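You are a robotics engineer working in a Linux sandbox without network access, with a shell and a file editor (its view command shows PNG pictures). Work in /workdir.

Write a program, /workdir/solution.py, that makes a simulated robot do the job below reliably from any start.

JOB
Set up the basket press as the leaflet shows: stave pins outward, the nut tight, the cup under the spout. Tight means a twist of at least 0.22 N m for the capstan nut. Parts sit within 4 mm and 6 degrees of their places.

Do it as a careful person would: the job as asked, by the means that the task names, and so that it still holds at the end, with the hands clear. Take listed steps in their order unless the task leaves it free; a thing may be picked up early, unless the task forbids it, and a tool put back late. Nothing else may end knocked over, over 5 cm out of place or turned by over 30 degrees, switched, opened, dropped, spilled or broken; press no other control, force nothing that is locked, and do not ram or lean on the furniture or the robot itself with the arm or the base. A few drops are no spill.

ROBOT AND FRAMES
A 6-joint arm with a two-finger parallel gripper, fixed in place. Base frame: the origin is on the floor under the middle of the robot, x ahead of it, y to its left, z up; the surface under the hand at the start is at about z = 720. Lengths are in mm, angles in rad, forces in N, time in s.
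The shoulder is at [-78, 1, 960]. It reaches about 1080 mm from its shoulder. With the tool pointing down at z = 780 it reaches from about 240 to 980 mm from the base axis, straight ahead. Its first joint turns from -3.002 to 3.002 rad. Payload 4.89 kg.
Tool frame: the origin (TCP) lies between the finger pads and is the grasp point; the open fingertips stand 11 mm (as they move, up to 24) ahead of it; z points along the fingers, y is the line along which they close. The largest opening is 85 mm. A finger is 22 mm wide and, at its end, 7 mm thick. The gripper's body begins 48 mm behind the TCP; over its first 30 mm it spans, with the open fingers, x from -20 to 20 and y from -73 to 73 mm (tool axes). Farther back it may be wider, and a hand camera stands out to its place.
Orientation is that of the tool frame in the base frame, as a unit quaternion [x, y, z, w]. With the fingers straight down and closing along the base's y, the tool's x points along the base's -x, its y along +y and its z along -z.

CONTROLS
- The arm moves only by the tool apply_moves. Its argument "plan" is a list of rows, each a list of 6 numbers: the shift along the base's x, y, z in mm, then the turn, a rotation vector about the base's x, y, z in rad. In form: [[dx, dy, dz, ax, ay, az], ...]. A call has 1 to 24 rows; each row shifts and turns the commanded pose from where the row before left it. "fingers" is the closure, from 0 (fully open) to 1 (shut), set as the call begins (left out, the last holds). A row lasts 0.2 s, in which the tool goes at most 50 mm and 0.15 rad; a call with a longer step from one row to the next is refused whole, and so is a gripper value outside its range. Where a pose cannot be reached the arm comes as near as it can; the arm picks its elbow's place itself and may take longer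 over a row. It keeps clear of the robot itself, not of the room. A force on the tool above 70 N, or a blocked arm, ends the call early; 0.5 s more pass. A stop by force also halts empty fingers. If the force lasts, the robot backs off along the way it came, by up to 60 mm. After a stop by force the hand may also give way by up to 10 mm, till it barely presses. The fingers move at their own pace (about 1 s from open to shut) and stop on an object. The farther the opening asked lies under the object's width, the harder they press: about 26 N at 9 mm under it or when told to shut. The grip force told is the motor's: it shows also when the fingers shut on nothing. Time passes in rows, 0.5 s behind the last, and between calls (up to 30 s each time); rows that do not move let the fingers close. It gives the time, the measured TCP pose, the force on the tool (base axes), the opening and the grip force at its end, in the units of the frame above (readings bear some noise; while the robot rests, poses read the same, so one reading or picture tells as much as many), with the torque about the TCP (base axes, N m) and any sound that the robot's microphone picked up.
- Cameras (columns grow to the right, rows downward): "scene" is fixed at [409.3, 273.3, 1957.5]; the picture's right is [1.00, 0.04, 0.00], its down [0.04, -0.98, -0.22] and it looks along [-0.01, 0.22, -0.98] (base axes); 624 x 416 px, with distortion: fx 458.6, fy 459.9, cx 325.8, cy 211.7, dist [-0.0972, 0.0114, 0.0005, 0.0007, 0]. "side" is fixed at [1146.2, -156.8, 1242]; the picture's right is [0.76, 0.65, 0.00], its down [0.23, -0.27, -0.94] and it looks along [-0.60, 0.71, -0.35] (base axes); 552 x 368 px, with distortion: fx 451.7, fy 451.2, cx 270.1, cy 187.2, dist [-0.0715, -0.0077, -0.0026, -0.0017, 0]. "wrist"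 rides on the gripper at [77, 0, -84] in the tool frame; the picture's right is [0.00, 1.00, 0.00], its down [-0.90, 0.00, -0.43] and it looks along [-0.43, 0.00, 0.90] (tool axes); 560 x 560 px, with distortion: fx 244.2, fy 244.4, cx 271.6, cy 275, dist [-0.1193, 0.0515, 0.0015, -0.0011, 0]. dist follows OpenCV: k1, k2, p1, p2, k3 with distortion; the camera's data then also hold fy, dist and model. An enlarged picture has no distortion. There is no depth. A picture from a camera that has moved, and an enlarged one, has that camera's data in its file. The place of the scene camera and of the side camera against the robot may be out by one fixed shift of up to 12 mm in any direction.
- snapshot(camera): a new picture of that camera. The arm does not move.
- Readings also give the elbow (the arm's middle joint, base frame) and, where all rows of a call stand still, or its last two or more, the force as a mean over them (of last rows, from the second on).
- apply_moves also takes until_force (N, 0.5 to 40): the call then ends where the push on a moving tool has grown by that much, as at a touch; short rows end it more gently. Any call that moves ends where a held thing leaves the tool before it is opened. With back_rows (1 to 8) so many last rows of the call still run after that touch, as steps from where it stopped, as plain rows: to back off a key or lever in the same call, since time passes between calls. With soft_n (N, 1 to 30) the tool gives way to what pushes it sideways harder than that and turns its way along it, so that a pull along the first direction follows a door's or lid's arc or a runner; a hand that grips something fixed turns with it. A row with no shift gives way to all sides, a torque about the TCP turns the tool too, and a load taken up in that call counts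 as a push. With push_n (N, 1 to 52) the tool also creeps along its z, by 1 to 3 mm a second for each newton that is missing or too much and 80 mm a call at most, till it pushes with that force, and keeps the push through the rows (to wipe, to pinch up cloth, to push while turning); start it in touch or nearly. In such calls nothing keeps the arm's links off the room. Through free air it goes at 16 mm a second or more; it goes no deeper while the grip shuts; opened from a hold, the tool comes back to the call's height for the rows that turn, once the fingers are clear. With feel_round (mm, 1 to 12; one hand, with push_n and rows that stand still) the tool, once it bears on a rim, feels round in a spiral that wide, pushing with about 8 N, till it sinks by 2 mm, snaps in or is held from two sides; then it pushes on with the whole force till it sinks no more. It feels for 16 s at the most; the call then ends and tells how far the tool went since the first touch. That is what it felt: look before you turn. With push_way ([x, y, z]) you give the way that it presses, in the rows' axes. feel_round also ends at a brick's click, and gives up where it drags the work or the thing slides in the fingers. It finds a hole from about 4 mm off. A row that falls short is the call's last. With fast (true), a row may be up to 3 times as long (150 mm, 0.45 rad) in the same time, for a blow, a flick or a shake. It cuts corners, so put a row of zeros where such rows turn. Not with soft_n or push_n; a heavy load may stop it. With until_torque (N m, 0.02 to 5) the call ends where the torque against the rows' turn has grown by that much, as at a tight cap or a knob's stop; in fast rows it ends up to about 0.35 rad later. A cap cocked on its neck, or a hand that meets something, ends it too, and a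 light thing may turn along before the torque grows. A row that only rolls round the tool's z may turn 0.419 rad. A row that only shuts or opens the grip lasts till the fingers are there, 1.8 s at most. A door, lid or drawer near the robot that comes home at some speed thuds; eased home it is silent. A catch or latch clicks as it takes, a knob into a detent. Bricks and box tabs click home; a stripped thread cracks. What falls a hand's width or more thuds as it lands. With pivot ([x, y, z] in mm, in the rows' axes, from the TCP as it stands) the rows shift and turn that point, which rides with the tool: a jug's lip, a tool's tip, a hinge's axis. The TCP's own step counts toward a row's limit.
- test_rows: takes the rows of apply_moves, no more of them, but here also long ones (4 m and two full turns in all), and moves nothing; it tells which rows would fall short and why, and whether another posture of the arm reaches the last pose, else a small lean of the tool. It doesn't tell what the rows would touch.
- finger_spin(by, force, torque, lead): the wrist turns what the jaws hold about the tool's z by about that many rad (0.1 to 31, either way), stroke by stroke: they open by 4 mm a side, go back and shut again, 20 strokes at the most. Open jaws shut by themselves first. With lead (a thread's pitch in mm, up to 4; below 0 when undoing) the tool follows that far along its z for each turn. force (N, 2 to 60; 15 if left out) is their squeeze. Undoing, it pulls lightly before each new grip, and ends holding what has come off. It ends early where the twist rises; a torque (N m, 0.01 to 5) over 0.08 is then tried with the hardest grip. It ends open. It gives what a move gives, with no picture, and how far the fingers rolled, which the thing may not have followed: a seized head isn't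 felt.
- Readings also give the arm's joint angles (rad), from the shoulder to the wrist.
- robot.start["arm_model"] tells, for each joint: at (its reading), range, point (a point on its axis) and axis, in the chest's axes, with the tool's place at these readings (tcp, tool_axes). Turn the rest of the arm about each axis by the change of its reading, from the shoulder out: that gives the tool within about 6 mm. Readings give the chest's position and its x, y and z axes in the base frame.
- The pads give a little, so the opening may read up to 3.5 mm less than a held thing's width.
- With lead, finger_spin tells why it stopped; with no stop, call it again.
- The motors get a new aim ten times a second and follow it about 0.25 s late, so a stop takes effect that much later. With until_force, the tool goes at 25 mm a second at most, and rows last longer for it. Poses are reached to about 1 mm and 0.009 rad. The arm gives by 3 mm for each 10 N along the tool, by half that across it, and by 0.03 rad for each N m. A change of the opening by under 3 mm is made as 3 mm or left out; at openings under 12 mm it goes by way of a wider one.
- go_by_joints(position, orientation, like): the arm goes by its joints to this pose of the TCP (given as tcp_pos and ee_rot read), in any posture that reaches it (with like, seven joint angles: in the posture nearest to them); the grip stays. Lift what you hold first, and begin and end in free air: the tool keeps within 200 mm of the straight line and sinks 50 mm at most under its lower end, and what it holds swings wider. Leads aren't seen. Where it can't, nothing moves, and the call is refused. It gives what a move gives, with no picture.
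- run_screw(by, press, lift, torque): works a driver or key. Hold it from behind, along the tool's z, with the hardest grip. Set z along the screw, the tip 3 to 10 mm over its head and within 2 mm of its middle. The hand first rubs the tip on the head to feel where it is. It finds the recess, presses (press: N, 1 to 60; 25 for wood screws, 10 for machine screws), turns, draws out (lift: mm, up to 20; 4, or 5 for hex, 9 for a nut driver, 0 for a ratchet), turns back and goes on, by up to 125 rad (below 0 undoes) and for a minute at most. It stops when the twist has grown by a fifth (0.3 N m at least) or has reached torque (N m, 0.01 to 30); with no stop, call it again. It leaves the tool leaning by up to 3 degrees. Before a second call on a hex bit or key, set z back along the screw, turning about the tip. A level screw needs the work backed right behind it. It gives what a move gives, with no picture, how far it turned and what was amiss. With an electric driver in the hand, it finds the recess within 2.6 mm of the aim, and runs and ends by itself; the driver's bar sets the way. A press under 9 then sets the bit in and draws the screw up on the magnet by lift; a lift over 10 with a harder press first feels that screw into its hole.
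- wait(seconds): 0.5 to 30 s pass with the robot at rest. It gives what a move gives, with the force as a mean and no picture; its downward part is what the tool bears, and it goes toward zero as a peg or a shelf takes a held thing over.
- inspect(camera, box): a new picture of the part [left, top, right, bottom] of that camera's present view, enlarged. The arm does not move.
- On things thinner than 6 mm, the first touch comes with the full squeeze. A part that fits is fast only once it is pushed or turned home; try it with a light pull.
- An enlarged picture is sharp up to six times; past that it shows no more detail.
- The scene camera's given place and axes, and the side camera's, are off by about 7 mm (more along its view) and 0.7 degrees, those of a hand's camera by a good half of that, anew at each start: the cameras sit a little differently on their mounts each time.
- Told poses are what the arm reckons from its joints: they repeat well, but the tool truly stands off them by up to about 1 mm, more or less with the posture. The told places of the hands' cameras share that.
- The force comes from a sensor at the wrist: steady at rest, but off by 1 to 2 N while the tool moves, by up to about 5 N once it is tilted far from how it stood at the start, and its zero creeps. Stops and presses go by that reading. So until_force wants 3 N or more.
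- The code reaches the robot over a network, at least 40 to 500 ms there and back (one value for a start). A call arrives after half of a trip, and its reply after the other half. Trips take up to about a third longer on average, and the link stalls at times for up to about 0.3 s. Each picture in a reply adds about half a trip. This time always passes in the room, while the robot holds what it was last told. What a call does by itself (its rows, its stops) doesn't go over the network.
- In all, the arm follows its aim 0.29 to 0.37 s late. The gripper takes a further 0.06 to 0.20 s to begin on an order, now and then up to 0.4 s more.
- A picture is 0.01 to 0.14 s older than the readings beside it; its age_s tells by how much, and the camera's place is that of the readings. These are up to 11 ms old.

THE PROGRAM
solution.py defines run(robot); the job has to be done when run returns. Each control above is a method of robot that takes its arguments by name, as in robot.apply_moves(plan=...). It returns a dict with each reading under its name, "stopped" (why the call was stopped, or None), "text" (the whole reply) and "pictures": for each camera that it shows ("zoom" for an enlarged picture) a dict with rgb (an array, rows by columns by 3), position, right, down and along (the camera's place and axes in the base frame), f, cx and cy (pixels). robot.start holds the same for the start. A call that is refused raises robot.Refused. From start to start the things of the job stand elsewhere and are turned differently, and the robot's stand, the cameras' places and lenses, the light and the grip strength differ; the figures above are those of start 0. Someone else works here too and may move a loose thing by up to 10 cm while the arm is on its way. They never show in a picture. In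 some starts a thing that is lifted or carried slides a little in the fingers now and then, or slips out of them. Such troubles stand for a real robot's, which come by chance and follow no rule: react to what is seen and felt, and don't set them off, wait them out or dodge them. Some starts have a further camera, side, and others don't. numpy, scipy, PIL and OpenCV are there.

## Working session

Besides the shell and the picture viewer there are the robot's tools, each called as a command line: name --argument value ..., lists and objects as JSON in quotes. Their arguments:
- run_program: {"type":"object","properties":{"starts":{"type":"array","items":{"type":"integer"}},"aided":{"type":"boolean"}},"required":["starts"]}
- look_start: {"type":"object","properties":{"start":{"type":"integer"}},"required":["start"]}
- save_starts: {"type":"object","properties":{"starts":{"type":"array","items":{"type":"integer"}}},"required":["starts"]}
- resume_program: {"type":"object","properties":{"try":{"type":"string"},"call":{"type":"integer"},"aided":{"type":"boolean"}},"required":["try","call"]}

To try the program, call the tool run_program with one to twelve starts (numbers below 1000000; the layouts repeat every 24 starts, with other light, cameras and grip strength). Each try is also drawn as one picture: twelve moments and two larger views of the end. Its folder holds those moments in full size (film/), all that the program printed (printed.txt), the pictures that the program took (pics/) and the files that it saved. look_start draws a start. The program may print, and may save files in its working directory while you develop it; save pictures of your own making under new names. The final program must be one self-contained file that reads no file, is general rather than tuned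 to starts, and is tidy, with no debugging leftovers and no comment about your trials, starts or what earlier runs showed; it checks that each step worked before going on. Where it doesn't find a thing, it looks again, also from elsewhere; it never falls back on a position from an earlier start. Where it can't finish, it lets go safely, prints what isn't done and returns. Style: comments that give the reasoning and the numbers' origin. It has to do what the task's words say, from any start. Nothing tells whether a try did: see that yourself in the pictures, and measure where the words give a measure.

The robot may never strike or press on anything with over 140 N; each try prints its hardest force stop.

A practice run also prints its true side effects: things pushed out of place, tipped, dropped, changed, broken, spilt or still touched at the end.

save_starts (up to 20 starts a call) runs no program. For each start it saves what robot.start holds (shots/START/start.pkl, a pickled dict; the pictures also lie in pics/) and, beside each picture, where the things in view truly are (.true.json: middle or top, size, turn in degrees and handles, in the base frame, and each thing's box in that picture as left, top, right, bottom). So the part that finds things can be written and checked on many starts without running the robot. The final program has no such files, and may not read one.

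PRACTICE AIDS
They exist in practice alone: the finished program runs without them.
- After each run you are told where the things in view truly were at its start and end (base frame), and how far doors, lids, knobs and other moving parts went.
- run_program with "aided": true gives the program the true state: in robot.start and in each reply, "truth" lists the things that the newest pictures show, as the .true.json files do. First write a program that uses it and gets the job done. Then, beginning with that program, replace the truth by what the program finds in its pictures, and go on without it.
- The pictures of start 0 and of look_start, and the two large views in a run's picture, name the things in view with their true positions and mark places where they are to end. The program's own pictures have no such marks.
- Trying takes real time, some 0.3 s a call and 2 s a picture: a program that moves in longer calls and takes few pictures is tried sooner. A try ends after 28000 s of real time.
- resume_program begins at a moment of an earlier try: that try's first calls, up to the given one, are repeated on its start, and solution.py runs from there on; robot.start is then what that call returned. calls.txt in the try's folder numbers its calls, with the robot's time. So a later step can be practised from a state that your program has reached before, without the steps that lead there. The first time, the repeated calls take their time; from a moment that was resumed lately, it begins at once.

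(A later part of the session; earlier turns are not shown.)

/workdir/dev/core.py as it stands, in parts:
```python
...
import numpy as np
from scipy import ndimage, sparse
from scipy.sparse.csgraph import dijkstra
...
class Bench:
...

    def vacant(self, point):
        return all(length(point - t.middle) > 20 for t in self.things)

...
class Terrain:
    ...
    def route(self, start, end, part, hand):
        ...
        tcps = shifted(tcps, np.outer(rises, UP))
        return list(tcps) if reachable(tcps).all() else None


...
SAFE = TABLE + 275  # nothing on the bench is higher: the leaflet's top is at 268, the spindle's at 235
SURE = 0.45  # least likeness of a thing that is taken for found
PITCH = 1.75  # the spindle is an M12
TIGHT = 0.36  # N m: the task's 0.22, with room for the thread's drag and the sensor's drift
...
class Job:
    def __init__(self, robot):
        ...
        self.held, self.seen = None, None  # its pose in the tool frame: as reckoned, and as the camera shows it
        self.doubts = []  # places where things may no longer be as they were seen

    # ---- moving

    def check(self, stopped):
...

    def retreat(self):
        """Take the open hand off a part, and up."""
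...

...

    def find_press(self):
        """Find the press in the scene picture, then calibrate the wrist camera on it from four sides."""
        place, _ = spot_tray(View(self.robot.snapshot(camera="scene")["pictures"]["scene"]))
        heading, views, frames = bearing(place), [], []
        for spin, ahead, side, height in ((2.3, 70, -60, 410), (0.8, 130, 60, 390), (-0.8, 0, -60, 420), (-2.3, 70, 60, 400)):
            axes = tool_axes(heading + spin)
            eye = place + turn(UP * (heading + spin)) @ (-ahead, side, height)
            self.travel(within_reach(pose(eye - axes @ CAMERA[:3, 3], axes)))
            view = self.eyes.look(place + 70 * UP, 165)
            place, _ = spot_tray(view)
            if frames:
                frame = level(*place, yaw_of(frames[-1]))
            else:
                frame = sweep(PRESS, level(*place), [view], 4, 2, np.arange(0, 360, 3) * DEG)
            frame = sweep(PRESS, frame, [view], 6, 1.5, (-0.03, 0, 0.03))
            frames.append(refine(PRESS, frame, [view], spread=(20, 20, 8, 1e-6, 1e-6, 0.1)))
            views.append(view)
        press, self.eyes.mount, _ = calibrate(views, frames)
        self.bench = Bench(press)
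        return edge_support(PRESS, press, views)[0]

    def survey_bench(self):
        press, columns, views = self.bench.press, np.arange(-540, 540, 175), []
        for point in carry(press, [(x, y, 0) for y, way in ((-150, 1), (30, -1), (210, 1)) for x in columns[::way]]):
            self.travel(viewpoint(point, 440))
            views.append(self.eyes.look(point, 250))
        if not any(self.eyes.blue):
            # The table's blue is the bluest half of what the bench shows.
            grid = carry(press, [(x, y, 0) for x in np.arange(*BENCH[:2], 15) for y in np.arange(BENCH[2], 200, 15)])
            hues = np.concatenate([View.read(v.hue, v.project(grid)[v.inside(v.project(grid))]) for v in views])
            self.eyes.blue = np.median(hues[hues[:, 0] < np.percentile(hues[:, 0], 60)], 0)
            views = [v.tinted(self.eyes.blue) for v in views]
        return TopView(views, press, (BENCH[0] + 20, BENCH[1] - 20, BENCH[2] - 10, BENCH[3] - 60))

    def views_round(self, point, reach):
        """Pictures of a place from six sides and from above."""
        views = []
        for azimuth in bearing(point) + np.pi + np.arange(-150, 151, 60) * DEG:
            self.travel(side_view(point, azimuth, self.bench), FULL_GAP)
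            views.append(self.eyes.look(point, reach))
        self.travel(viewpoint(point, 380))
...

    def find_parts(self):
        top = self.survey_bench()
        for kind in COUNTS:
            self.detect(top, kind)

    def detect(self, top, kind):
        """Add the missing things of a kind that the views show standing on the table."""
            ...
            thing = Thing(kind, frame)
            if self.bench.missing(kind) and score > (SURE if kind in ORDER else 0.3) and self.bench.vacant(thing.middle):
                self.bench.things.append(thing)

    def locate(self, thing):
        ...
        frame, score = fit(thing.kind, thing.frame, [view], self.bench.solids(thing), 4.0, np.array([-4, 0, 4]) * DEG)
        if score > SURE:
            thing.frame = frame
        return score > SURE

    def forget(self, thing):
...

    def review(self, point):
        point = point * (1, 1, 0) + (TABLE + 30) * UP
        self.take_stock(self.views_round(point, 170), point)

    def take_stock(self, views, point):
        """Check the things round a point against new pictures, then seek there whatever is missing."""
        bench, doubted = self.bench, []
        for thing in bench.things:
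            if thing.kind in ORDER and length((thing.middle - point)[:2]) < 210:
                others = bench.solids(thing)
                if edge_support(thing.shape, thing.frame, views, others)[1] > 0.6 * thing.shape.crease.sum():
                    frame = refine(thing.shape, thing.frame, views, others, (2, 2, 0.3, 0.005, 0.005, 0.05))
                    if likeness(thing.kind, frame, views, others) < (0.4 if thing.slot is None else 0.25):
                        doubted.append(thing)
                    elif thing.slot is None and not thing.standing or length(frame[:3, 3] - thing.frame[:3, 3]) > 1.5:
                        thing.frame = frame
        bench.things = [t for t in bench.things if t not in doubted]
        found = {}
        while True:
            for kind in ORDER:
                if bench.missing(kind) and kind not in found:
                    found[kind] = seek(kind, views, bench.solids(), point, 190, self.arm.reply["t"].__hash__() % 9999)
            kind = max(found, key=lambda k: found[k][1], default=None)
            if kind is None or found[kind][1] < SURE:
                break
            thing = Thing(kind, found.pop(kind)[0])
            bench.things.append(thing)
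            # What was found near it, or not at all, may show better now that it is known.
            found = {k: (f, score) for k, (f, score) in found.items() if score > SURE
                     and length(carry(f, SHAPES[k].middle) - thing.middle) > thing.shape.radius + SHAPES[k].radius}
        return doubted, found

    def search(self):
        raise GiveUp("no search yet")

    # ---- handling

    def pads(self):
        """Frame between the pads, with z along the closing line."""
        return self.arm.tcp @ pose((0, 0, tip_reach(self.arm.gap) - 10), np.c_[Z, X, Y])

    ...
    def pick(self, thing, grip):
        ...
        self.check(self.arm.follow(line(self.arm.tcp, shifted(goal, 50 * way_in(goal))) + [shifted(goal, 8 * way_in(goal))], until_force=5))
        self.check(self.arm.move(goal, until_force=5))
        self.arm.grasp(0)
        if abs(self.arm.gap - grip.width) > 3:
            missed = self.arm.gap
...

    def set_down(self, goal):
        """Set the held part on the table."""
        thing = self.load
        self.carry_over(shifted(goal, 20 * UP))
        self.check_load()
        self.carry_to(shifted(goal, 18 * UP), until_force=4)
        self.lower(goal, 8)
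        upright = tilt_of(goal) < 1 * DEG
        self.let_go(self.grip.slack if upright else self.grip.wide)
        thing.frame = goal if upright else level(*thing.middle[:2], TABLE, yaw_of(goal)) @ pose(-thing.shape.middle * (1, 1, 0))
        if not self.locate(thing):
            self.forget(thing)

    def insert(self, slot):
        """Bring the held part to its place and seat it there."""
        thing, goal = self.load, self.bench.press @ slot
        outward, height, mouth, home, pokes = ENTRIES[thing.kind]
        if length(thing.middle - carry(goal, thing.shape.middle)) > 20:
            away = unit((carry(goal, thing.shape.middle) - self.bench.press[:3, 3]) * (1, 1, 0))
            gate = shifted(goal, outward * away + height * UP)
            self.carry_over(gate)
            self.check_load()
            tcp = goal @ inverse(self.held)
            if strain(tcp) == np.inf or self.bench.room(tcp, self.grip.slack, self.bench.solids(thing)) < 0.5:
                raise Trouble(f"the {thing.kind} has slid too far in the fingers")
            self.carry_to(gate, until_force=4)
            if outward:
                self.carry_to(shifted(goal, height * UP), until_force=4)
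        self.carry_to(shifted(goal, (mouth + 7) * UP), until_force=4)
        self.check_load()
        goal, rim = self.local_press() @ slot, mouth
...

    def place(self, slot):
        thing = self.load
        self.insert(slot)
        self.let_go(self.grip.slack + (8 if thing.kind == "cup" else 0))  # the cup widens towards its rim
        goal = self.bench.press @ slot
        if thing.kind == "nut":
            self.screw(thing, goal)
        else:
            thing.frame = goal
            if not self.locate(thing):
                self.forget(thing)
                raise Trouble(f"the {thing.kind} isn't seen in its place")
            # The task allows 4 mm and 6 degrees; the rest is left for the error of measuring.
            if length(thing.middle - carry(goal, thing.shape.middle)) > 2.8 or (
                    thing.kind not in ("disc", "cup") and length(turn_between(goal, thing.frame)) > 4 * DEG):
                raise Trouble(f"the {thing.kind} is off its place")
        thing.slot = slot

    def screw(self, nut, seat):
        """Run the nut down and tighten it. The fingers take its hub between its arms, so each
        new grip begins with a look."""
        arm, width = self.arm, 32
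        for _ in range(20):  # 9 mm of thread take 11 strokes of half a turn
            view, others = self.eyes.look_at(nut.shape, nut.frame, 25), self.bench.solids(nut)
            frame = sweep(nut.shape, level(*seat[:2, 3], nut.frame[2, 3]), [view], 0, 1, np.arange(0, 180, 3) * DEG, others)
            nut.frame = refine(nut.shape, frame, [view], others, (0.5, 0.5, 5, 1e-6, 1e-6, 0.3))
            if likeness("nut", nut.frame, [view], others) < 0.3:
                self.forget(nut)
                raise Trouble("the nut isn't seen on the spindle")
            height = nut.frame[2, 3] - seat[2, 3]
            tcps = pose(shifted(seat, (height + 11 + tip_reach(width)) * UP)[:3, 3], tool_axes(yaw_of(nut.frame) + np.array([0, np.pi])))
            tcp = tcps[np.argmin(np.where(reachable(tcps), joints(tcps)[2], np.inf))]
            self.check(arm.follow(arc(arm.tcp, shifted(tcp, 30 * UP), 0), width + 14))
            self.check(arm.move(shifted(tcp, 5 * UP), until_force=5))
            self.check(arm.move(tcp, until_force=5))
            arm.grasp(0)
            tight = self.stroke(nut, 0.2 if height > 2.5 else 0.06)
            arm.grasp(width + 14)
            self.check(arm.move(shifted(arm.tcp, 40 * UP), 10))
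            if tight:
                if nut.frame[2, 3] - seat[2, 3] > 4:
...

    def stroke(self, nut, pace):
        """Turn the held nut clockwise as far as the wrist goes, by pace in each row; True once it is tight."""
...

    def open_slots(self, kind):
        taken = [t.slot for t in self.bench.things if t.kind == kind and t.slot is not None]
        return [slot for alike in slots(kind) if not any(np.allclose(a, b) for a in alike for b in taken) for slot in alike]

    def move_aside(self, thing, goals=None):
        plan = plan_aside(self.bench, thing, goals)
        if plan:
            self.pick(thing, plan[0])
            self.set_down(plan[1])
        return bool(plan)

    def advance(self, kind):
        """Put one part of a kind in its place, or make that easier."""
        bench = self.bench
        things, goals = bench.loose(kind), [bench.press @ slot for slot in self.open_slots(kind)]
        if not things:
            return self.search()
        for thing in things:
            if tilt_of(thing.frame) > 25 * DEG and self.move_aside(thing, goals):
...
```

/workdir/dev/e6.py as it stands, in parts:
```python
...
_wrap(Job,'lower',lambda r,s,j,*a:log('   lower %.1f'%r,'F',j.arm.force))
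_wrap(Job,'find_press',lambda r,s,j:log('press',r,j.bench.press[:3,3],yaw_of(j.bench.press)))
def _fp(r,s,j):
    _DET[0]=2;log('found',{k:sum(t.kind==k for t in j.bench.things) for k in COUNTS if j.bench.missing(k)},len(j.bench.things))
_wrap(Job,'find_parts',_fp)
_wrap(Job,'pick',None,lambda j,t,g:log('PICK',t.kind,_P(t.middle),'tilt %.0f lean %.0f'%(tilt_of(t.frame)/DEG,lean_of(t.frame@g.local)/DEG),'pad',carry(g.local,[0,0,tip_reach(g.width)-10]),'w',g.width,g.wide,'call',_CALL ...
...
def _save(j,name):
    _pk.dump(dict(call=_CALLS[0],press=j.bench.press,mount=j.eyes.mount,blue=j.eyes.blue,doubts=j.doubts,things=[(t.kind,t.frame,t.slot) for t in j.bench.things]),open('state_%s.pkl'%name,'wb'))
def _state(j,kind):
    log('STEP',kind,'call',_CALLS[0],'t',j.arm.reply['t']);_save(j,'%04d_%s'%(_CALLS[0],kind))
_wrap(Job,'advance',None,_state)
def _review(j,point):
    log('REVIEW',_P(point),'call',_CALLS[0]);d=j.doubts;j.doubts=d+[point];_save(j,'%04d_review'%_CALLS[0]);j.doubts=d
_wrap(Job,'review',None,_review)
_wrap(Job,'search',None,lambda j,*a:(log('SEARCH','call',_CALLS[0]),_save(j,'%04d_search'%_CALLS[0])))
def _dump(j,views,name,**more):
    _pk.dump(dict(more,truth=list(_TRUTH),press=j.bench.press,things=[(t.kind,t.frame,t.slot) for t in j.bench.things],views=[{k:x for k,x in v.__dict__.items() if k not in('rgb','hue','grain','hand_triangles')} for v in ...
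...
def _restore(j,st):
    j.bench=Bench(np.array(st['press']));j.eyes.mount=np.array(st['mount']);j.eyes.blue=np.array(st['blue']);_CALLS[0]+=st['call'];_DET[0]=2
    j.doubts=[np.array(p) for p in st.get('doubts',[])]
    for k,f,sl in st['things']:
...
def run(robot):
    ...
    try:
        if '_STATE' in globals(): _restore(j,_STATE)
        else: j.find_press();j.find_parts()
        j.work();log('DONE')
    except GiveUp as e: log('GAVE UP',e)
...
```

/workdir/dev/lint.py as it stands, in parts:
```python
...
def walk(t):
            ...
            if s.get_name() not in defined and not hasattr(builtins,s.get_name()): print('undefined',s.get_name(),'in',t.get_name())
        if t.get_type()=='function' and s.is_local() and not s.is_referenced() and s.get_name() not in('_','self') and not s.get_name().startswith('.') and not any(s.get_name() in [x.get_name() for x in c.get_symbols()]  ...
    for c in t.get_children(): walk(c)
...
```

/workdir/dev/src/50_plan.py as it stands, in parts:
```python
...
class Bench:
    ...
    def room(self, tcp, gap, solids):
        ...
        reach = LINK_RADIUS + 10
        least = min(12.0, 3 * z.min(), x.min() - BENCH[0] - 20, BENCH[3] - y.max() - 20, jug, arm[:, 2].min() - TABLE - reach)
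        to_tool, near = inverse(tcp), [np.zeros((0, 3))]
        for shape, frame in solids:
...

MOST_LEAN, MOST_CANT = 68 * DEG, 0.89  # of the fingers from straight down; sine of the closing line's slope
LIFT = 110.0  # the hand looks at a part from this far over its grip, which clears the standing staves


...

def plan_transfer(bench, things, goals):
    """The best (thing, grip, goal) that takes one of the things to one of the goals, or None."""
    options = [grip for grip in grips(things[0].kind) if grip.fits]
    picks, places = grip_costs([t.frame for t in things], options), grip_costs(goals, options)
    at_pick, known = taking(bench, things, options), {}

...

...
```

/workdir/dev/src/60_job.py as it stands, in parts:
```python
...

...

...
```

```bash
cd /workdir/dev; python3 - <<'EOF'
p='src/50_plan.py';s=open(p).read()
s=s.replace('''    def vacant(self, point):''','''    def open_slots(self, kind):
        taken = [t.slot for t in self.things if t.kind == kind and t.slot is not None]
        return [slot for alike in slots(kind) if not any(np.allclose(a, b) for a in alike for b in taken) for slot in alike]

    def sits_in(self, thing, slot, shift=2.8, angle=4 * DEG):
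        """The task allows 4 mm and 6 degrees; the rest is left for the error of measuring."""
        goal = self.press @ slot
        off, turned = thing.middle - carry(goal, thing.shape.middle), turn_between(goal, thing.frame)
        if thing.kind == "nut":  # it counts as placed anywhere on the thread
            off[2] = max(0, off[2] - ENTRIES["nut"][3])
        return length(off) < shift and length(turned[:2 if thing.kind in ("disc", "nut", "cup") else 3]) < angle

    def astray(self, thing):
        """Whether a loose thing lies on the press's tray, or on what is in it."""
        points = carry(inverse(self.press) @ thing.frame, thing.shape.cloud)
        return ((length(points[:, :2]) < 100) & (points[:, 2] > TRAY_FLOOR - 2)).any()

    def vacant(self, point):''')
open(p,'w').write(s)

p='src/60_job.py';s=open(p).read()
s=s.replace('''SURE = 0.45  # least likeness of a thing that is taken for found
''','''# The least likeness of a thing that is taken for found. A bag's edges are soft and its shape varies.
SURE = dict.fromkeys(COUNTS, 0.45) | {"bag": 0.33, "rack": 0.3, "leaflet": 0.3}
TILES = [(x, y, 0) for y, way in ((-150, 1), (30, -1), (210, 1)) for x in np.arange(-540, 540, 175)[::way]]  # of the bench
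''')
s=s.replace('''        self.doubts = []  # places where things may no longer be as they were seen
''','''        self.doubts = []  # places where things may no longer be as they were seen
        self.seeds = itertools.count()
        self.tight = False
''')
a=s.index("    def find_press(self):");b=s.index("    def views_round(")
s=s[:a]+'''    def find_press(self):
        """Find the press in the scene picture; if the arm hides it there, from another stance."""
        for swing in (0, 0.9, -1.8, 0.9):
            about_base = level(*SHOULDER) @ level(yaw=swing) @ level(*-SHOULDER)
            if swing:
                self.travel(about_base @ self.arm.tcp)
            place, redness = spot_tray(View(self.robot.snapshot(camera="scene")["pictures"]["scene"]))
            if redness > 0.15 and self.measure_press(place):
                return
        raise GiveUp("the press isn't found")

    def measure_press(self, place):
        """Calibrate the wrist camera on the press, from four sides; False if it isn't at that place."""
        heading, views, frames = bearing(place), [], []
        for spin, ahead, side, height in ((2.3, 70, -60, 410), (0.8, 130, 60, 390), (-0.8, 0, -60, 420), (-2.3, 70, 60, 400)):
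            axes = tool_axes(heading + spin)
            eye = place + turn(UP * (heading + spin)) @ (-ahead, side, height)
            self.travel(within_reach(pose(eye - axes @ CAMERA[:3, 3], axes)), FULL_GAP)
            view = self.eyes.look(place + 70 * UP, 165)
            place, redness = spot_tray(view)
            if redness < 0.15:
                return False
            if frames:
                frame = level(*place, yaw_of(frames[-1]))
            else:
                frame = sweep(PRESS, level(*place), [view], 4, 2, np.arange(0, 360, 3) * DEG)
            frame = sweep(PRESS, frame, [view], 6, 1.5, (-0.03, 0, 0.03))
            frames.append(refine(PRESS, frame, [view], spread=(20, 20, 8, 1e-6, 1e-6, 0.1)))
            views.append(view)
        press, mount, _ = calibrate(views, frames)
        if edge_support(PRESS, press, views)[0] < 0.45:
            return False
        self.bench, self.eyes.mount = Bench(press), mount
        return True

    def survey_bench(self):
        press, views = self.bench.press, []
        for point in carry(press, TILES):
            self.travel(viewpoint(point, 440), FULL_GAP)
            views.append(self.eyes.look(point, 250))
        if not any(self.eyes.blue):
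            # The table's blue is the bluest half of what the bench shows.
            grid = carry(press, [(x, y, 0) for x in np.arange(*BENCH[:2], 15) for y in np.arange(BENCH[2], 200, 15)])
            hues = np.concatenate([View.read(v.hue, v.project(grid)[v.inside(v.project(grid))]) for v in views])
            self.eyes.blue = np.median(hues[hues[:, 0] < np.percentile(hues[:, 0], 60)], 0)
            views = [v.tinted(self.eyes.blue) for v in views]
        top = TopView(views, press, (BENCH[0] + 20, BENCH[1] - 20, BENCH[2] - 10, BENCH[3] - 60))
        for kind in COUNTS:
            if self.bench.missing(kind):
                self.detect(top, kind)
        return views

'''+s[b:]
s=s.replace('''    def find_parts(self):
        top = self.survey_bench()
        for kind in COUNTS:
            self.detect(top, kind)

''','')
s=s.replace('score > (SURE if kind in ORDER else 0.3) and','score > SURE[kind] and')
s=s.replace('''        if score > SURE:
            thing.frame = frame
        return score > SURE
''','''        if score > SURE[thing.kind]:
            thing.frame = frame
        return score > SURE[thing.kind]
''')
a=s.index("    def review(self, point):");b=s.index("    # ---- handling")
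s=s[:a]+'''    def review(self, point):
        """Check the things round a point against new pictures, then seek there whatever is missing."""
        bench, point = self.bench, point * (1, 1, 0) + (TABLE + 30) * UP
        views = self.views_round(point, 170)
        doubted = self.take_stock(views, point)
        found = {}
        while True:
            for kind in ORDER:
                if bench.missing(kind) and kind not in found:
                    found[kind] = seek(kind, views, bench.solids(), point, 190, next(self.seeds))
            kind = max(found, key=lambda k: found[k][1] - SURE[k], default=None)
            if kind is None or found[kind][1] < SURE[kind]:
                break
            thing = Thing(kind, found.pop(kind)[0])
            thing.slot = next((slot for slot in bench.open_slots(kind) if bench.sits_in(thing, slot)), None)
            bench.things.append(thing)
            # What was found near it, or not at all, may show better now that it is known.
            found = {k: (frame, score) for k, (frame, score) in found.items() if score > SURE[k]
                     and length(carry(frame, SHAPES[k].middle) - thing.middle) > thing.shape.radius + SHAPES[k].radius}
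        # A thing that shows poorly, but nowhere else, is still where it was.
        for score, thing in doubted:
            if score > 0.15 and bench.missing(thing.kind) and bench.vacant(thing.middle):
                bench.things.append(thing)

    def take_stock(self, views, point):
        """Measure the things round a point anew. Those that don't show as they should are struck
        off and returned, with their likeness. What lies under a later layer of the press can't move."""
        bench, doubted = self.bench, []
        layer = max([ORDER.index(t.kind) for t in bench.things if t.slot is not None and t.kind != "cup"], default=0)
        for thing in bench.things:
            if thing.kind not in ORDER[0 if thing.slot is None else layer:] or length((thing.middle - point)[:2]) > 210:
                continue
            others = bench.solids(thing)
            if edge_support(thing.shape, thing.frame, views, others)[1] > 0.6 * thing.shape.crease.sum():
                frame = refine(thing.shape, thing.frame, views, others, (2, 2, 0.3, 0.005, 0.005, 0.05))
                score = likeness(thing.kind, frame, views, others)
                if score < SURE[thing.kind] - (0.05 if thing.slot is None else 0.15):
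                    doubted.append((score, thing))
                elif thing.standing:
                    thing.frame = level(*frame[:2, 3], TABLE, yaw_of(frame))
                else:
                    thing.frame = frame
                    if thing.slot is not None and not bench.sits_in(thing, thing.slot, 3.5, 5 * DEG):
                        thing.slot = None
        bench.things = [t for t in bench.things if all(t is not other for _, other in doubted)]
        return sorted(doubted, key=lambda entry: -entry[0])

    def search(self, kind):
        """Look the whole bench over for a missing part, then closely at the likeliest places."""
        views, sightings = self.survey_bench(), []
        for point in carry(self.bench.press, TILES) if self.bench.missing(kind) else []:
            near = sorted((v for v in views if v.inside(v.project(point), 20)), key=lambda v: length(v.eye - point))[:5]
            sightings.append(seek(kind, near, self.bench.solids(), point, 120, next(self.seeds)))
        places = [carry(frame, SHAPES[kind].middle) for frame, _ in sorted(sightings, key=lambda entry: -entry[1])]
        for place in [*places[:3], self.bench.press[:3, 3]]:
            if self.bench.missing(kind):
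                self.review(place)

'''+s[b:]
s=s.replace('''        self.check(self.arm.move(goal, until_force=5))
        self.arm.grasp(0)
        if abs(self.arm.gap - grip.width) > 3:''','''        self.approach(goal)
        self.arm.grasp(0)
        if abs(self.arm.gap - grip.width) > 3:''')
s=s.replace('''    def retreat(self):''','''    def approach(self, goal):
        """Move gently to a pose; a touch counts as arriving if it comes in the last 2 mm."""
        stopped = self.arm.move(goal, until_force=5)
        self.check(stopped if length(self.arm.tcp[:3, 3] - goal[:3, 3]) > 2 else None)

    def retreat(self):''')
a=s.index("    def set_down(self, goal):");b=s.index("    def insert(self, slot):")
s=s[:a]+'''    def set_down(self, goal):
        """Set the held part on the table. One that is turned over for that is looked at from all sides."""
        thing = self.load
        simple = tilt_of(goal) < 1 * DEG and tilt_of(thing.frame) < 25 * DEG
        self.carry_over(shifted(goal, 20 * UP))
        self.check_load()
        self.carry_to(shifted(goal, 18 * UP), until_force=4)
        self.lower(goal, 8 if tilt_of(goal) < 1 * DEG else 1)
        self.let_go(self.grip.slack)
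        thing.frame = goal
        if not (simple and self.locate(thing)):
            self.forget(thing)

    def drag(self, thing):
        """Draw a thing that the fingers can't get round into the clear, with their tips on top of it."""
        plan = plan_drag(self.bench, thing)
        if plan:
            tcp, shift = plan
            self.travel(shifted(tcp, LIFT * UP), 0)
            self.check(self.arm.move(shifted(tcp, 50 * UP)))
            self.check(self.arm.move(shifted(tcp, 6 * UP), until_force=5))
            thing.frame = shifted(thing.frame, shift)
            self.forget(thing)
            if self.arm.move(shifted(tcp, -8 * UP), 2.0, until_force=4):
                count = int(length(shift) / 4) + 1
                self.arm.rows([[*shift / count, 0, 0, 0]] * count, push_n=6, push_way=[0, 0, -1])
            self.retreat()
        return bool(plan)

'''+s[b:]
a=s.index("    def place(self, slot):");b=s.index("    def stroke(self, nut, pace):")
s=s[:a]+'''    def place(self, slot):
        thing = self.load
        self.insert(slot)
        self.let_go(self.grip.slack + (8 if thing.kind == "cup" else 0))  # the cup widens towards its rim
        thing.frame = self.bench.press @ slot if thing.kind != "nut" else level(*thing.frame[:3, 3], yaw_of(thing.frame))
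        if not self.locate(thing) or not self.bench.sits_in(thing, slot):
            self.forget(thing)
            raise Trouble(f"the {thing.kind} isn't seen in its place")
        thing.slot = slot

    def screw(self):
        """Run the nut down and tighten it. The fingers take its hub between its arms, so each
        new grip begins with a look."""
        nut = next(t for t in self.bench.things if t.kind == "nut")
        arm, seat, width = self.arm, self.bench.press @ nut.slot, 32
        if length((arm.tcp[:3, 3] - seat[:3, 3])[:2]) > 30 or lean_of(arm.tcp) > 5 * DEG:
            self.travel(pose(seat[:3, 3] + 90 * UP, tool_axes(bearing(seat[:3, 3]))), width + 14)
        for _ in range(20):  # 9 mm of thread take 11 strokes of half a turn
            view, others = self.eyes.look_at(nut.shape, nut.frame, 25), self.bench.solids(nut)
            frame = sweep(nut.shape, level(*seat[:2, 3], nut.frame[2, 3]), [view], 0, 1, np.arange(0, 180, 3) * DEG, others)
            nut.frame = refine(nut.shape, frame, [view], others, (0.5, 0.5, 5, 1e-6, 1e-6, 0.3))
            if likeness("nut", nut.frame, [view], others) < 0.3:
                self.forget(nut)
                raise Trouble("the nut isn't seen on the spindle")
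            height = nut.frame[2, 3] - seat[2, 3]
            tcps = pose(shifted(seat, (height + 11 + tip_reach(width)) * UP)[:3, 3], tool_axes(yaw_of(nut.frame) + np.array([0, np.pi])))
            tcp = tcps[np.argmin(np.where(reachable(tcps), joints(tcps)[2], np.inf))]
            self.check(arm.follow(arc(arm.tcp, shifted(tcp, 30 * UP), 0), width + 14))
            self.check(arm.move(shifted(tcp, 5 * UP), until_force=5))
            self.approach(tcp)
            arm.grasp(0)
            tight = self.stroke(nut, 0.2 if height > 2.5 else 0.06)
            arm.grasp(width + 14)
            self.check(arm.move(shifted(arm.tcp, 40 * UP), 10))
            if tight:
                if nut.frame[2, 3] - seat[2, 3] > 4:
                    raise GiveUp("the nut binds before it reaches the disc")
                self.tight = True
                return
        raise GiveUp("the nut doesn't get tight")

'''+s[b:]
a=s.index("    def open_slots(self, kind):");b=s.index("    def move_aside(")
s=s[:a]+s[b:]
a=s.index("    def advance(self, kind):")
s=s[:a]+'''    def transfer(self, things, goals):
        plan = things and plan_transfer(self.bench, things, goals)
        if plan:
            self.pick(*plan[:2])
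            self.place(inverse(self.bench.press) @ plan[2])
        return bool(plan)

    def advance(self, kind):
        """Put one part of a kind in its place, or make that easier."""
        bench = self.bench
        things, goals = bench.loose(kind), [bench.press @ slot for slot in bench.open_slots(kind)]
        # What has fallen into the press comes out first, from the top down; then what has fallen elsewhere.
        fallen = sorted((t for t in bench.loose() if bench.astray(t) or t.kind == kind and not t.standing), key=lambda t: -t.middle[2])
        for thing in fallen:
            if thing.kind == kind and tilt_of(thing.frame) < 25 * DEG and self.transfer([thing], goals):
                return
            if self.move_aside(thing, goals if thing.kind == kind else None) or bench.astray(thing) and self.drag(thing):
                return
        standing = [t for t in things if t.standing]
        if self.transfer(standing, goals) or any(self.move_aside(thing, goals) for thing in standing):
            return
        # It can't be taken as it lies: draw it into the clear, or clear away a neighbour.
        neighbours = sorted((t for t in bench.loose() if t.kind != kind), key=lambda t: length(t.middle - things[0].middle))
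        ways = [functools.partial(self.drag, things[0])] + [functools.partial(self.move_aside, t) for t in neighbours[:2]]
        shift = next(self.seeds) % 2 if length(neighbours[0].middle - things[0].middle) < 110 else 0 if neighbours else 0
        if not any(way() for way in ways[shift:] + ways[:shift]):
            self.doubts.append(things[0].middle)
            raise Trouble(f"no way is found to take the {kind}")

    def recover(self):
        """Get the hand empty and clear, and look at whatever may have been upset."""
        if self.load:
            self.carry_to(shifted(self.load.frame, 6 * UP), 3)
            self.check_load()
            held = Grip(self.load.shape, inverse(self.held), self.grip.width, 0, False, 8)
            plan = plan_aside(self.bench, self.load, held=held)
            if not plan:
                raise GiveUp(f"no place is found to set the {self.load.kind} down")
            self.set_down(plan[1])
        while self.doubts:
            point = self.doubts.pop()
            self.doubts = [p for p in self.doubts if length((p - point)[:2]) > 80]
            self.review(point)

    def finished(self):
        """Look the press over from all sides; False if the cup has to be set again."""
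        bench = self.bench
        views = self.views_round(bench.press[:3, 3] + 120 * UP, 170)
        for thing in bench.things:
            if thing.kind in ("stave", "hoop", "block", "cup"):  # the rest is hidden, or held by the spindle
                others = bench.solids(thing)
                thing.frame = refine(thing.shape, thing.frame, views, others, (2, 2, 2, 0.02, 0.02, 0.05))
                if not bench.sits_in(thing, thing.slot, 4, 6 * DEG) or likeness(thing.kind, thing.frame, views, others) < 0.15:
                    if thing.kind != "cup":
                        raise GiveUp(f"a {thing.kind} is off its place under the tight nut")
                    self.forget(thing)
                    return False
        return True

    def work(self):
        """Take the leaflet's steps in their order, each as often as it needs."""
        self.find_press()
        self.survey_bench()
        self.carry_on()

    def carry_on(self):
        searches = 0
        for _ in range(110):  # there are 21 parts to move
            try:
                self.recover()
                lost = next((kind for kind in ORDER if self.bench.missing(kind)), None)
                kind = next((kind for kind in ORDER if self.bench.open_slots(kind)), None)
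                if lost:
                    searches += 1
                    if searches > 6:
                        raise GiveUp(f"a {lost} isn't found")
                    self.search(lost)
                elif kind in ("cup", None) and not self.tight:
                    self.screw()
                elif kind:
                    self.advance(kind)
                elif self.finished():
                    return
            except Trouble as trouble:
                print(f"Trying again: {trouble}.")
        raise GiveUp("too many steps have failed")

    def stand_clear(self):
        """Lower whatever is in the hand till it bears on something, let go, and rise."""
        arm = self.arm
        if self.load:
            arm.move(shifted(arm.tcp, (TABLE - arm.tcp[2, 3]) * UP), 5, until_force=4)
            arm.grasp(self.grip.slack)
        arm.move(shifted(arm.tcp, 30 * way_in(arm.tcp)), 6)
        arm.move(within_reach(shifted(arm.tcp, max(0, SAFE + 60 - arm.tcp[2, 3]) * UP)), 30)

    def left_to_do(self):
        kinds = [kind for kind in ORDER if not self.bench or self.bench.open_slots(kind)]
        return [f"place the {kind}" + "s" * (COUNTS[kind] > 1) for kind in kinds] + ["tighten the nut"] * (not self.tight)


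def run(robot):
    job = Job(robot)
    try:
        job.work()
        print("The press is set up.")
    except (GiveUp, Trouble, robot.Refused) as reason:
        job.stand_clear()
        print(f"Stopped: {reason}. Not done: {', '.join(job.left_to_do()) or 'to put that right'}.")
'''
s=s.replace('''        shift = next(self.seeds) % 2 if length(neighbours[0].middle - things[0].middle) < 110 else 0 if neighbours else 0
        if not any(way() for way in ways[shift:] + ways[:shift]):''','''        self.stuck += 1  # each time, another way comes first
        if not any(ways[(self.stuck + k) % len(ways)]() for k in range(len(ways))):''')
s=s.replace('''        neighbours = sorted((t for t in bench.loose() if t.kind != kind), key=lambda t: length(t.middle - things[0].middle))
''','''        apart = {t: length(t.middle - things[0].middle) - t.shape.radius for t in bench.loose() if t is not things[0]}
        neighbours = [t for t in sorted(apart, key=apart.get) if apart[t] < 90]
''')
s=s.replace("        self.tight = False\n","        self.stuck = -1  # counts the times that a part couldn't be taken\n        self.tight = False\n")
open(p,'w').write(s)

p='src/00_head.py';s=open(p).read()
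s=s.replace("from scipy import ndimage, sparse","from scipy import sparse");open(p,'w').write(s)

p='e6.py';s=open(p).read()
s=s.replace("_wrap(Job,'find_press',lambda r,s,j:log('press',r,j.bench.press[:3,3],yaw_of(j.bench.press)))","_wrap(Job,'find_press',lambda r,s,j:log('press',j.bench.press[:3,3],yaw_of(j.bench.press)))\n_wrap(None,'spot_tray',lambda r,s,*a:log('  tray',r))\n_wrap(None,'calibrate',lambda r,s,v,f:log('  calib',r[2],edge_support(PRESS,r[0],v)))")
s=s.replace("_wrap(Job,'find_parts',_fp)","_wrap(Job,'survey_bench',_fp)")
s=s.replace("doubts=j.doubts,things=","doubts=j.doubts,tight=j.tight,things=")
s=s.replace("_wrap(Job,'advance',None,_state)","_wrap(Job,'advance',None,_state)\n_wrap(Job,'screw',None,lambda j:_state(j,'screw'))\n_wrap(Job,'finished',lambda r,s,j:log('FINAL',r,[(t.kind,np.round(_d(j.bench.press@t.slot,t.frame),1).tolist()) for t in j.bench.things if t.slot is not None and t.kind in('block','hoop','cup')]),lambda j:_state(j,'final'))\n_wrap(Job,'drag',lambda r,s,j,t:log('DRAG',t.kind,r))\n_wrap(None,'seek',lambda r,s,kind,views,*a:log('   seek',kind,_P(carry(r[0],SHAPES[kind].middle)),'tilt %.0f score %.2f'%(tilt_of(r[0])/DEG,r[1]),_draw(views[-1],[(SHAPES[kind],r[0],(0,255,0))],'seek')))\n_wrap(Job,'take_stock',lambda r,s,*a:r and log('   doubted',[(t.kind,_P(t.middle).round().tolist(),round(sc,2)) for sc,t in r]))")
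s=s.replace("    j.doubts=[np.array(p)","    j.tight=st.get('tight',False);j.doubts=[np.array(p)")
s=s.replace("""        if '_STATE' in globals(): _restore(j,_STATE)
        else: j.find_press();j.find_parts()
        j.work();log('DONE')""","""        if '_STATE' in globals(): _restore(j,_STATE);j.carry_on()
        else: j.work()
        log('DONE')""")
open(p,'w').write(s)
EOF
sed -i 's/unused local/unused local/' lint.py; python3 build.py && python3 lint.py core.py | grep -v "unused local"
(OMP_NUM_THREADS=1 timeout 560 python3 t8.py 0 1 2 3 4 5 6 > /tmp/t8a.txt 2>&1 &) ; OMP_NUM_THREADS=1 timeout 560 python3 t8.py 7 8 9 10 16 17; sleep 20; cat /tmp/t8a.txt
```

```text
unused globals ['ALONG_X', 'NUT_ARM']
no attr self.__dict__ 513
unused methods []
long lines [1010, 1042, 1065, 1073, 1186, 1216, 1245, 1249, 1403, 1431, 1436, 1547, 1550, 1607, 1672, 1834, 1837, 1973, 2024, 2065]
7 ['stave aside(r921 tilt7 w34 0s)', 'stave aside(r1045 tilt45 w34 0s)'] 34s
8 [] 30s
9 [] 32s
10 ['cup NOROUTE'] 32s
16 ['stave NOROUTE', 'stave aside(r907 tilt7 w34 1s)', 'hoop aside(r1051 tilt29 w2 1s)', 'block slow 18', 'cup NOROUTE'] 42s
17 ['hoop aside(r1053 tilt30 w2 1s)'] 32s
0 ['stave aside(r854 tilt0 w34 1s)', 'cup NOROUTE'] 37s
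1 ['bag aside(r725 tilt22 w42 17s)', 'bag aside(r590 tilt0 w45 7s)', 'stave NOROUTE', 'stave NOROUTE', 'stave aside(r972 tilt22 w34 1s)', 'block NOROUTE'] 52s
2 ['stave aside(r956 tilt15 w34 1s)'] 30s
3 ['stave NOROUTE', 'block NOROUTE', 'cup NOROUTE'] 29s
4 [] 34s
5 [] 32s
```

```bash
cd /workdir/dev; cat > t21.py <<'EOF'
from sv import *
import core,inspect
src=inspect.getsource(Terrain.route).replace("        return list(tcps) if reachable(tcps).all() else None","""        r=reachable(tcps)
        if not r.all():
            b,bend,roll=joints(tcps);i=np.flatnonzero(~r)
            print('  bad',len(i),'of',len(r),'idx',i[0],i[-1],'bend0',(bend[i]==0).sum(),'roll',np.abs(roll[i]).max().round(2),'rolls',roll[[0,-1]],'z',(tcps[i,2,3]-TABLE).min().round(),(tcps[i,2,3]-TABLE).max().round(),'at',carry(inverse(self.press),tcps[i[len(i)//2],:3,3]).round(),'start',carry(inverse(self.press),start[:3,3]).round(),'lean',(lean_of(tcps[[0,-1]])/DEG).round(),'r',length(tcps[i[len(i)//2],:2,3]-SHOULDER[:2]).round())
        return list(tcps) if reachable(tcps).all() else None""")
import textwrap
exec(textwrap.dedent(src),core.__dict__);Terrain.route=core.route
exec(open('t8.py').read().split('\n',1)[1])
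EOF
(OMP_NUM_THREADS=1 timeout 560 python3 t21.py 0 1  > /tmp/t8a.txt 2>&1 &) ; OMP_NUM_THREADS=1 timeout 560 python3 t21.py 3 10 16; cat /tmp/t8a.txt
```

```text
  bad 10 of 128 idx 37 46 bend0 10 roll 2.12 rolls [2.13 2.07] z 156.0 191.0 at [-68. 198. 179.] start [-169.  133.  107.] lean [22. 22.] r 851.0
  bad 59 of 298 idx 186 244 bend0 59 roll 1.39 rolls [-2.65  2.42] z 157.0 228.0 at [105.  43. 208.] start [  37. -154.   39.] lean [22. 22.] r 817.0
  bad 7 of 105 idx 98 104 bend0 7 roll 2.48 rolls [-1.55 -2.48] z 72.0 72.0 at [194.  -6.  72.] start [139. 163.  47.] lean [30. 30.] r 845.0
3 ['stave NOROUTE', 'block NOROUTE', 'cup NOROUTE'] 36s
  bad 9 of 160 idx 151 159 bend0 9 roll 2.59 rolls [ 0.52 -2.59] z 72.0 72.0 at [198.  -4.  72.] start [ 204. -164.   47.] lean [22. 22.] r 848.0
10 ['cup NOROUTE'] 32s
  bad 19 of 256 idx 188 206 bend0 19 roll 0.95 rolls [0.07 1.16] z 168.0 209.0 at [-106.  212.  197.] start [-536.   83.  107.] lean [22. 22.] r 948.0
  bad 8 of 29 idx 21 28 bend0 8 roll 2.43 rolls [-1.99 -2.43] z 72.0 73.0 at [200.  -0.  73.] start [212. -18.  47.] lean [23. 23.] r 867.0
16 ['stave NOROUTE', 'stave aside(r907 tilt7 w34 1s)', 'hoop aside(r1051 tilt29 w2 1s)', 'block slow 14', 'cup NOROUTE'] 35s
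  bad 6 of 100 idx 85 90 bend0 6 roll 2.58 rolls [-1.12 -2.58] z 72.0 72.0 at [205.  14.  72.] start [180. 127.  47.] lean [23. 22.] r 849.0
0 ['stave aside(r854 tilt0 w34 1s)', 'cup NOROUTE'] 41s
  bad 7 of 276 idx 181 187 bend0 7 roll 1.07 rolls [-1.35 -1.01] z 199.0 215.0 at [ 24. 204. 215.] start [-487.  163.  107.] lean [22. 23.] r 959.0
  bad 106 of 261 idx 0 257 bend0 106 roll 2.63 rolls [2.63 1.78] z 173.0 755.0 at [-432.   16.  517.] start [-539.  -35.  107.] lean [22. 22.] r 744.0
  bad 21 of 218 idx 146 197 bend0 21 roll 2.55 rolls [1.85 2.61] z 201.0 283.0 at [ -4.  96. 267.] start [-303. -187.   40.] lean [7. 7.] r 849.0
1 ['bag aside(r725 tilt22 w42 16s)', 'bag aside(r590 tilt0 w45 7s)', 'stave NOROUTE', 'stave NOROUTE', 'stave aside(r972 tilt22 w34 0s)', 'block NOROUTE'] 47s
```

```bash
cd /workdir/dev; python3 - <<'EOF'
p='src/50_plan.py';s=open(p).read()
s=s.replace('''        room = np.float32(np.where((x < BENCH[0] + 20) | (y > BENCH[3] - 20), 999, 0))
        room[(x > JUG_CORNER[0]) & (y > JUG_CORNER[1])] = JUG_CORNER[2]
''','''        room = np.float32(JUG_CORNER[2] * ((x > JUG_CORNER[0]) & (y > JUG_CORNER[1])))
''')
s=s.replace('''        self.far = self._widened(self.near, LINK_RADIUS)
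''','''        self.far = self._widened(self.near, LINK_RADIUS)
        for heights, margin in ((self.near, 15), (self.far, LINK_RADIUS + 5)):
            heights[(x < BENCH[0] + margin) | (y > BENCH[3] - margin)] = 999  # the walls
''')
s=s.replace('''        least = min(12.0, 3 * z.min(), x.min() - BENCH[0] - 20, BENCH[3] - y.max() - 20, jug, arm[:, 2].min() - TABLE - reach)
''','''        links_x, links_y, links_z = carry(inverse(self.press), arm).T
        least = min(12.0, 3 * z.min(), x.min() - BENCH[0] - 20, BENCH[3] - y.max() - 20, jug,
                    min(links_x.min() - BENCH[0], BENCH[3] - links_y.max(), links_z.min()) - reach)
''')
s=s.replace('''        # The harm of a fall grows with its height, and near the table's edge or the press.
        harm = (1 + fall / 40 + 30 * np.maximum(0, 1 - (grid[..., 1].ravel() - BENCH[2]) / (110 + fall))
                + 2 * (length(grid.reshape(-1, 3)) < 150) + 1e3 * ~reachable(tcps))
''','''        # The harm of a fall grows with its height, and near the table's edge or the press.
        harm = (1 + fall / 40 + 30 * np.maximum(0, 1 - (grid[..., 1].ravel() - BENCH[2]) / (110 + fall))
                + 2 * (length(grid.reshape(-1, 3)) < 150))
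        harm += 1e3 * ~reachable(tcps) + 60 * np.maximum(0, 0.6 - joints(shifted(tcps, 25 * UP))[1])
''')
s=s.replace('''def plan_transfer(bench, things, goals):
    """The best (thing, grip, goal) that takes one of the things to one of the goals, or None."""
    options = [grip for grip in grips(things[0].kind) if grip.fits]
    picks, places = grip_costs([t.frame for t in things], options), grip_costs(goals, options)
''','''def gate_of(bench, kind, goal):
    """The pose from which a part enters its place."""
    outward, height = ENTRIES[kind][:2]
    away = unit((carry(goal, SHAPES[kind].middle) - bench.press[:3, 3]) * (1, 1, 0))
    return shifted(goal, outward * away + height * UP)


def plan_transfer(bench, things, goals):
    """The best (thing, grip, goal) that takes one of the things to one of the goals, or None."""
    kind = things[0].kind
    options = [grip for grip in grips(kind) if grip.fits]
    picks, places = grip_costs([t.frame for t in things], options), grip_costs(goals, options)
    gates = np.array([shifted(gate_of(bench, kind, goal), 40 * UP) for goal in goals])
    for j, grip in enumerate(options):
        if np.isfinite(places[:, j]).any():
            places[~reachable(gates @ grip.local), j] = np.inf
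''')
q='src/60_job.py';t=open(q).read()
a=t.index("# For each kind: the gate by which");b=t.index("def viewpoint(")
ent=t[a:b];t=t[:a].rstrip('\n')+'\n\n\n'+t[b:]
s=s.replace("MOST_LEAN, MOST_CANT =",ent.rstrip('\n')+"\n\nMOST_LEAN, MOST_CANT =")
t=t.replace('''            away = unit((carry(goal, thing.shape.middle) - self.bench.press[:3, 3]) * (1, 1, 0))
            gate = shifted(goal, outward * away + height * UP)
''','''            gate = gate_of(self.bench, thing.kind, goal)
''')
open(p,'w').write(s);open(q,'w').write(t)
EOF
python3 build.py; (OMP_NUM_THREADS=1 timeout 560 python3 t21.py 0 1 2 4 5 6 7 > /tmp/t8a.txt 2>&1 &) ; OMP_NUM_THREADS=1 timeout 560 python3 t21.py 3 10 16 8 9 17; sleep 45; cat /tmp/t8a.txt
```

```text
3 [] 30s
10 [] 29s
16 ['stave aside(r907 tilt7 w34 1s)', 'hoop aside(r1051 tilt29 w2 1s)', 'block slow 15'] 37s
8 [] 27s
9 [] 27s
17 ['hoop aside(r1053 tilt30 w2 1s)'] 28s
0 ['stave aside(r854 tilt0 w34 1s)'] 33s
  bad 13 of 212 idx 179 191 bend0 13 roll 2.55 rolls [1.85 2.61] z 283.0 284.0 at [  6.  89. 284.] start [-303. -187.   40.] lean [7. 7.] r 846.0
1 ['bag aside(r725 tilt22 w42 14s)', 'bag aside(r590 tilt0 w45 6s)', 'stave aside(r972 tilt22 w34 0s)', 'block NOROUTE'] 46s
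2 ['stave aside(r956 tilt15 w34 1s)'] 26s
4 [] 28s
5 [] 29s
6 [] 27s
7 ['stave aside(r921 tilt7 w34 0s)', 'stave aside(r1045 tilt45 w34 0s)'] 29s
```

```bash
cd /workdir/dev; sed -i 's/            self.travel(shifted(goal, LIFT \* UP))/            self.travel(goal)/' src/60_job.py; grep -n "self.travel(goal)" src/60_job.py; python3 build.py hooks.py e6.py; cat hooks.py | head -30
```

```text
248:            self.travel(goal)
import pickle as _pk, time as _time, builtins as _bi, traceback as _tb
np.set_printoptions(suppress=True,precision=2,linewidth=220)
_LOG=open('log.txt','a');_T0=_time.time();_JOB=[None];_N=[0]
def log(*a): _bi.print('[%4d]'%(_time.time()-_T0),*a,file=_LOG,flush=True)
def _wrap(owner,name,after=None,before=None):
    f=getattr(owner,name) if owner else globals()[name]
    def g(*a,**k):
        s=before(*a,**k) if before else None
        r=f(*a,**k)
        if after: after(r,s,*a,**k)
        return r
    setattr(owner,name,g) if owner else globals().__setitem__(name,g)
def _d(A,B): return np.r_[(inverse(A)@B)[:3,3],Rotation.from_matrix((inverse(A)@B)[:3,:3]).as_rotvec()/DEG]
def _draw(view,items,tag):
    im=view.raw.copy()
    for shape,frame,col in items:
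        o=Outline(view,shape,frame)
        for q in view.project(carry(frame,o.points)): cv2.circle(im,tuple(np.int32(q*16).tolist()),12,col,-1,cv2.LINE_AA,4)
    _N[0]+=1;cv2.imwrite('v%03d_%s.jpg'%(_N[0],tag),im[...,::-1]);return 'v%03d'%_N[0]
```

run_program --starts '[0]'

```text
start 0: the program did not end by itself; ended at 11627 s after 12249 calls; force stops 0; side effects: bp nut is still touched; picture: runs/017_start0/film.png
truly, at the start (base frame, mm): press stave middle [252.0, 820.0, 769.0], turned 85.0 degrees; press stave middle [357.0, 455.0, 769.0], turned 23.0 degrees; press stave middle [286.0, 585.0, 769.0], turned -53.0 degrees; press stave middle [115.0, 783.0, 769.0], turned 106.0 degrees; press stave middle [430.0, 769.0, 769.0], turned 69.0 degrees; press stave middle [48.0, 440.0, 769.0], turned 17.0 degrees; press stave middle [289.0, 652.0, 769.0], turned 57.0 degrees; press stave middle [302.0, 748.0, 769.0], turned 33.0 degrees; press stave middle [222.0, 639.0, 769.0], turned -25.0 degrees; press stave middle [142.0, 640.0, 769.0], turned 53.0 degrees; steel hoop middle [831.0, 629.0, 729.0], turned 85.0 degrees; pulp bag middle [-39.0, 493.0, 745.0], turned 61.0 degrees; half plate middle [675.0, 417.0, 734.0], turned -126.0 degrees; pressing block middle [514.0, 406.0, 735.0], turned 93.0 degrees; pulp bag middle [236.0, 480.0, 745.0], turned 154.0 degrees; half plate middle [808.0, 442.0, 734.0], turned -12.0 degrees
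truly, at the end (base frame, mm): press stave middle [361.0, 633.0, 841.0], turned 72.0 degrees; press stave middle [472.0, 668.0, 841.0], turned -37.0 degrees; press stave middle [430.0, 683.0, 841.0], turned 0.0 degrees; press stave middle [389.0, 553.0, 841.0], turned 144.0 degrees; press stave middle [471.0, 554.0, 841.0], turned -144.0 degrees; press stave middle [497.0, 631.0, 841.0], turned -73.0 degrees; press stave middle [362.0, 588.0, 841.0], turned 108.0 degrees; press stave middle [430.0, 540.0, 841.0], turned 180.0 degrees; press stave middle [497.0, 589.0, 841.0], turned -108.0 degrees; press stave middle [387.0, 669.0, 841.0], turned 36.0 degrees; steel hoop middle [428.0, 613.0, 873.0], turned -179.0 degrees; pulp bag middle [428.0, 577.0, 835.0], turned 177.0 degrees; half plate middle [430.0, 645.0, 874.0], turned -1.0 degrees; pressing block middle [452.0, 616.0, 903.0], turned -19.0 degrees; pulp bag middle [430.0, 643.0, 835.0], turned 1.0 degrees; half plate middle [414.0, 583.0, 874.0], turned 163.0 degrees
```

```bash
cd /workdir/runs/017_start0; grep -n "STEP\|PRINT\|REVIEW\|SEARCH\|GAVE" log.txt | cut -c1-120 | head -50; wc -l log.txt; du -sh .
```

```text
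9:[  68] STEP bag call 53 t 66.3
21:[ 110] STEP bag call 76 t 125.5
33:[ 142] STEP stave call 99 t 165.7
45:[ 176] STEP stave call 122 t 204.8
60:[ 209] STEP stave call 149 t 246.9
75:[ 243] STEP stave call 175 t 285.4
87:[ 279] STEP stave call 199 t 328.3
99:[ 307] STEP stave call 221 t 359.1
114:[ 336] STEP stave call 247 t 393.3
126:[ 365] STEP stave call 270 t 429.1
138:[ 391] STEP stave call 292 t 460.2
157:[ 429] STEP stave call 325 t 503.4
166:[ 451] STEP stave call 341 t 529.9
178:[ 485] STEP hoop call 364 t 567.6
190:[ 521] STEP plate call 385 t 601.3
202:[ 564] STEP plate call 409 t 644.4
214:[ 605] STEP block call 434 t 691.2
226:[ 649] STEP block call 458 t 735.7
238:[ 687] STEP disc call 481 t 778.7
250:[ 723] STEP nut call 504 t 817.9
262:[ 752] STEP screw call 526 t 850.8
11878 log.txt
83M	.
```

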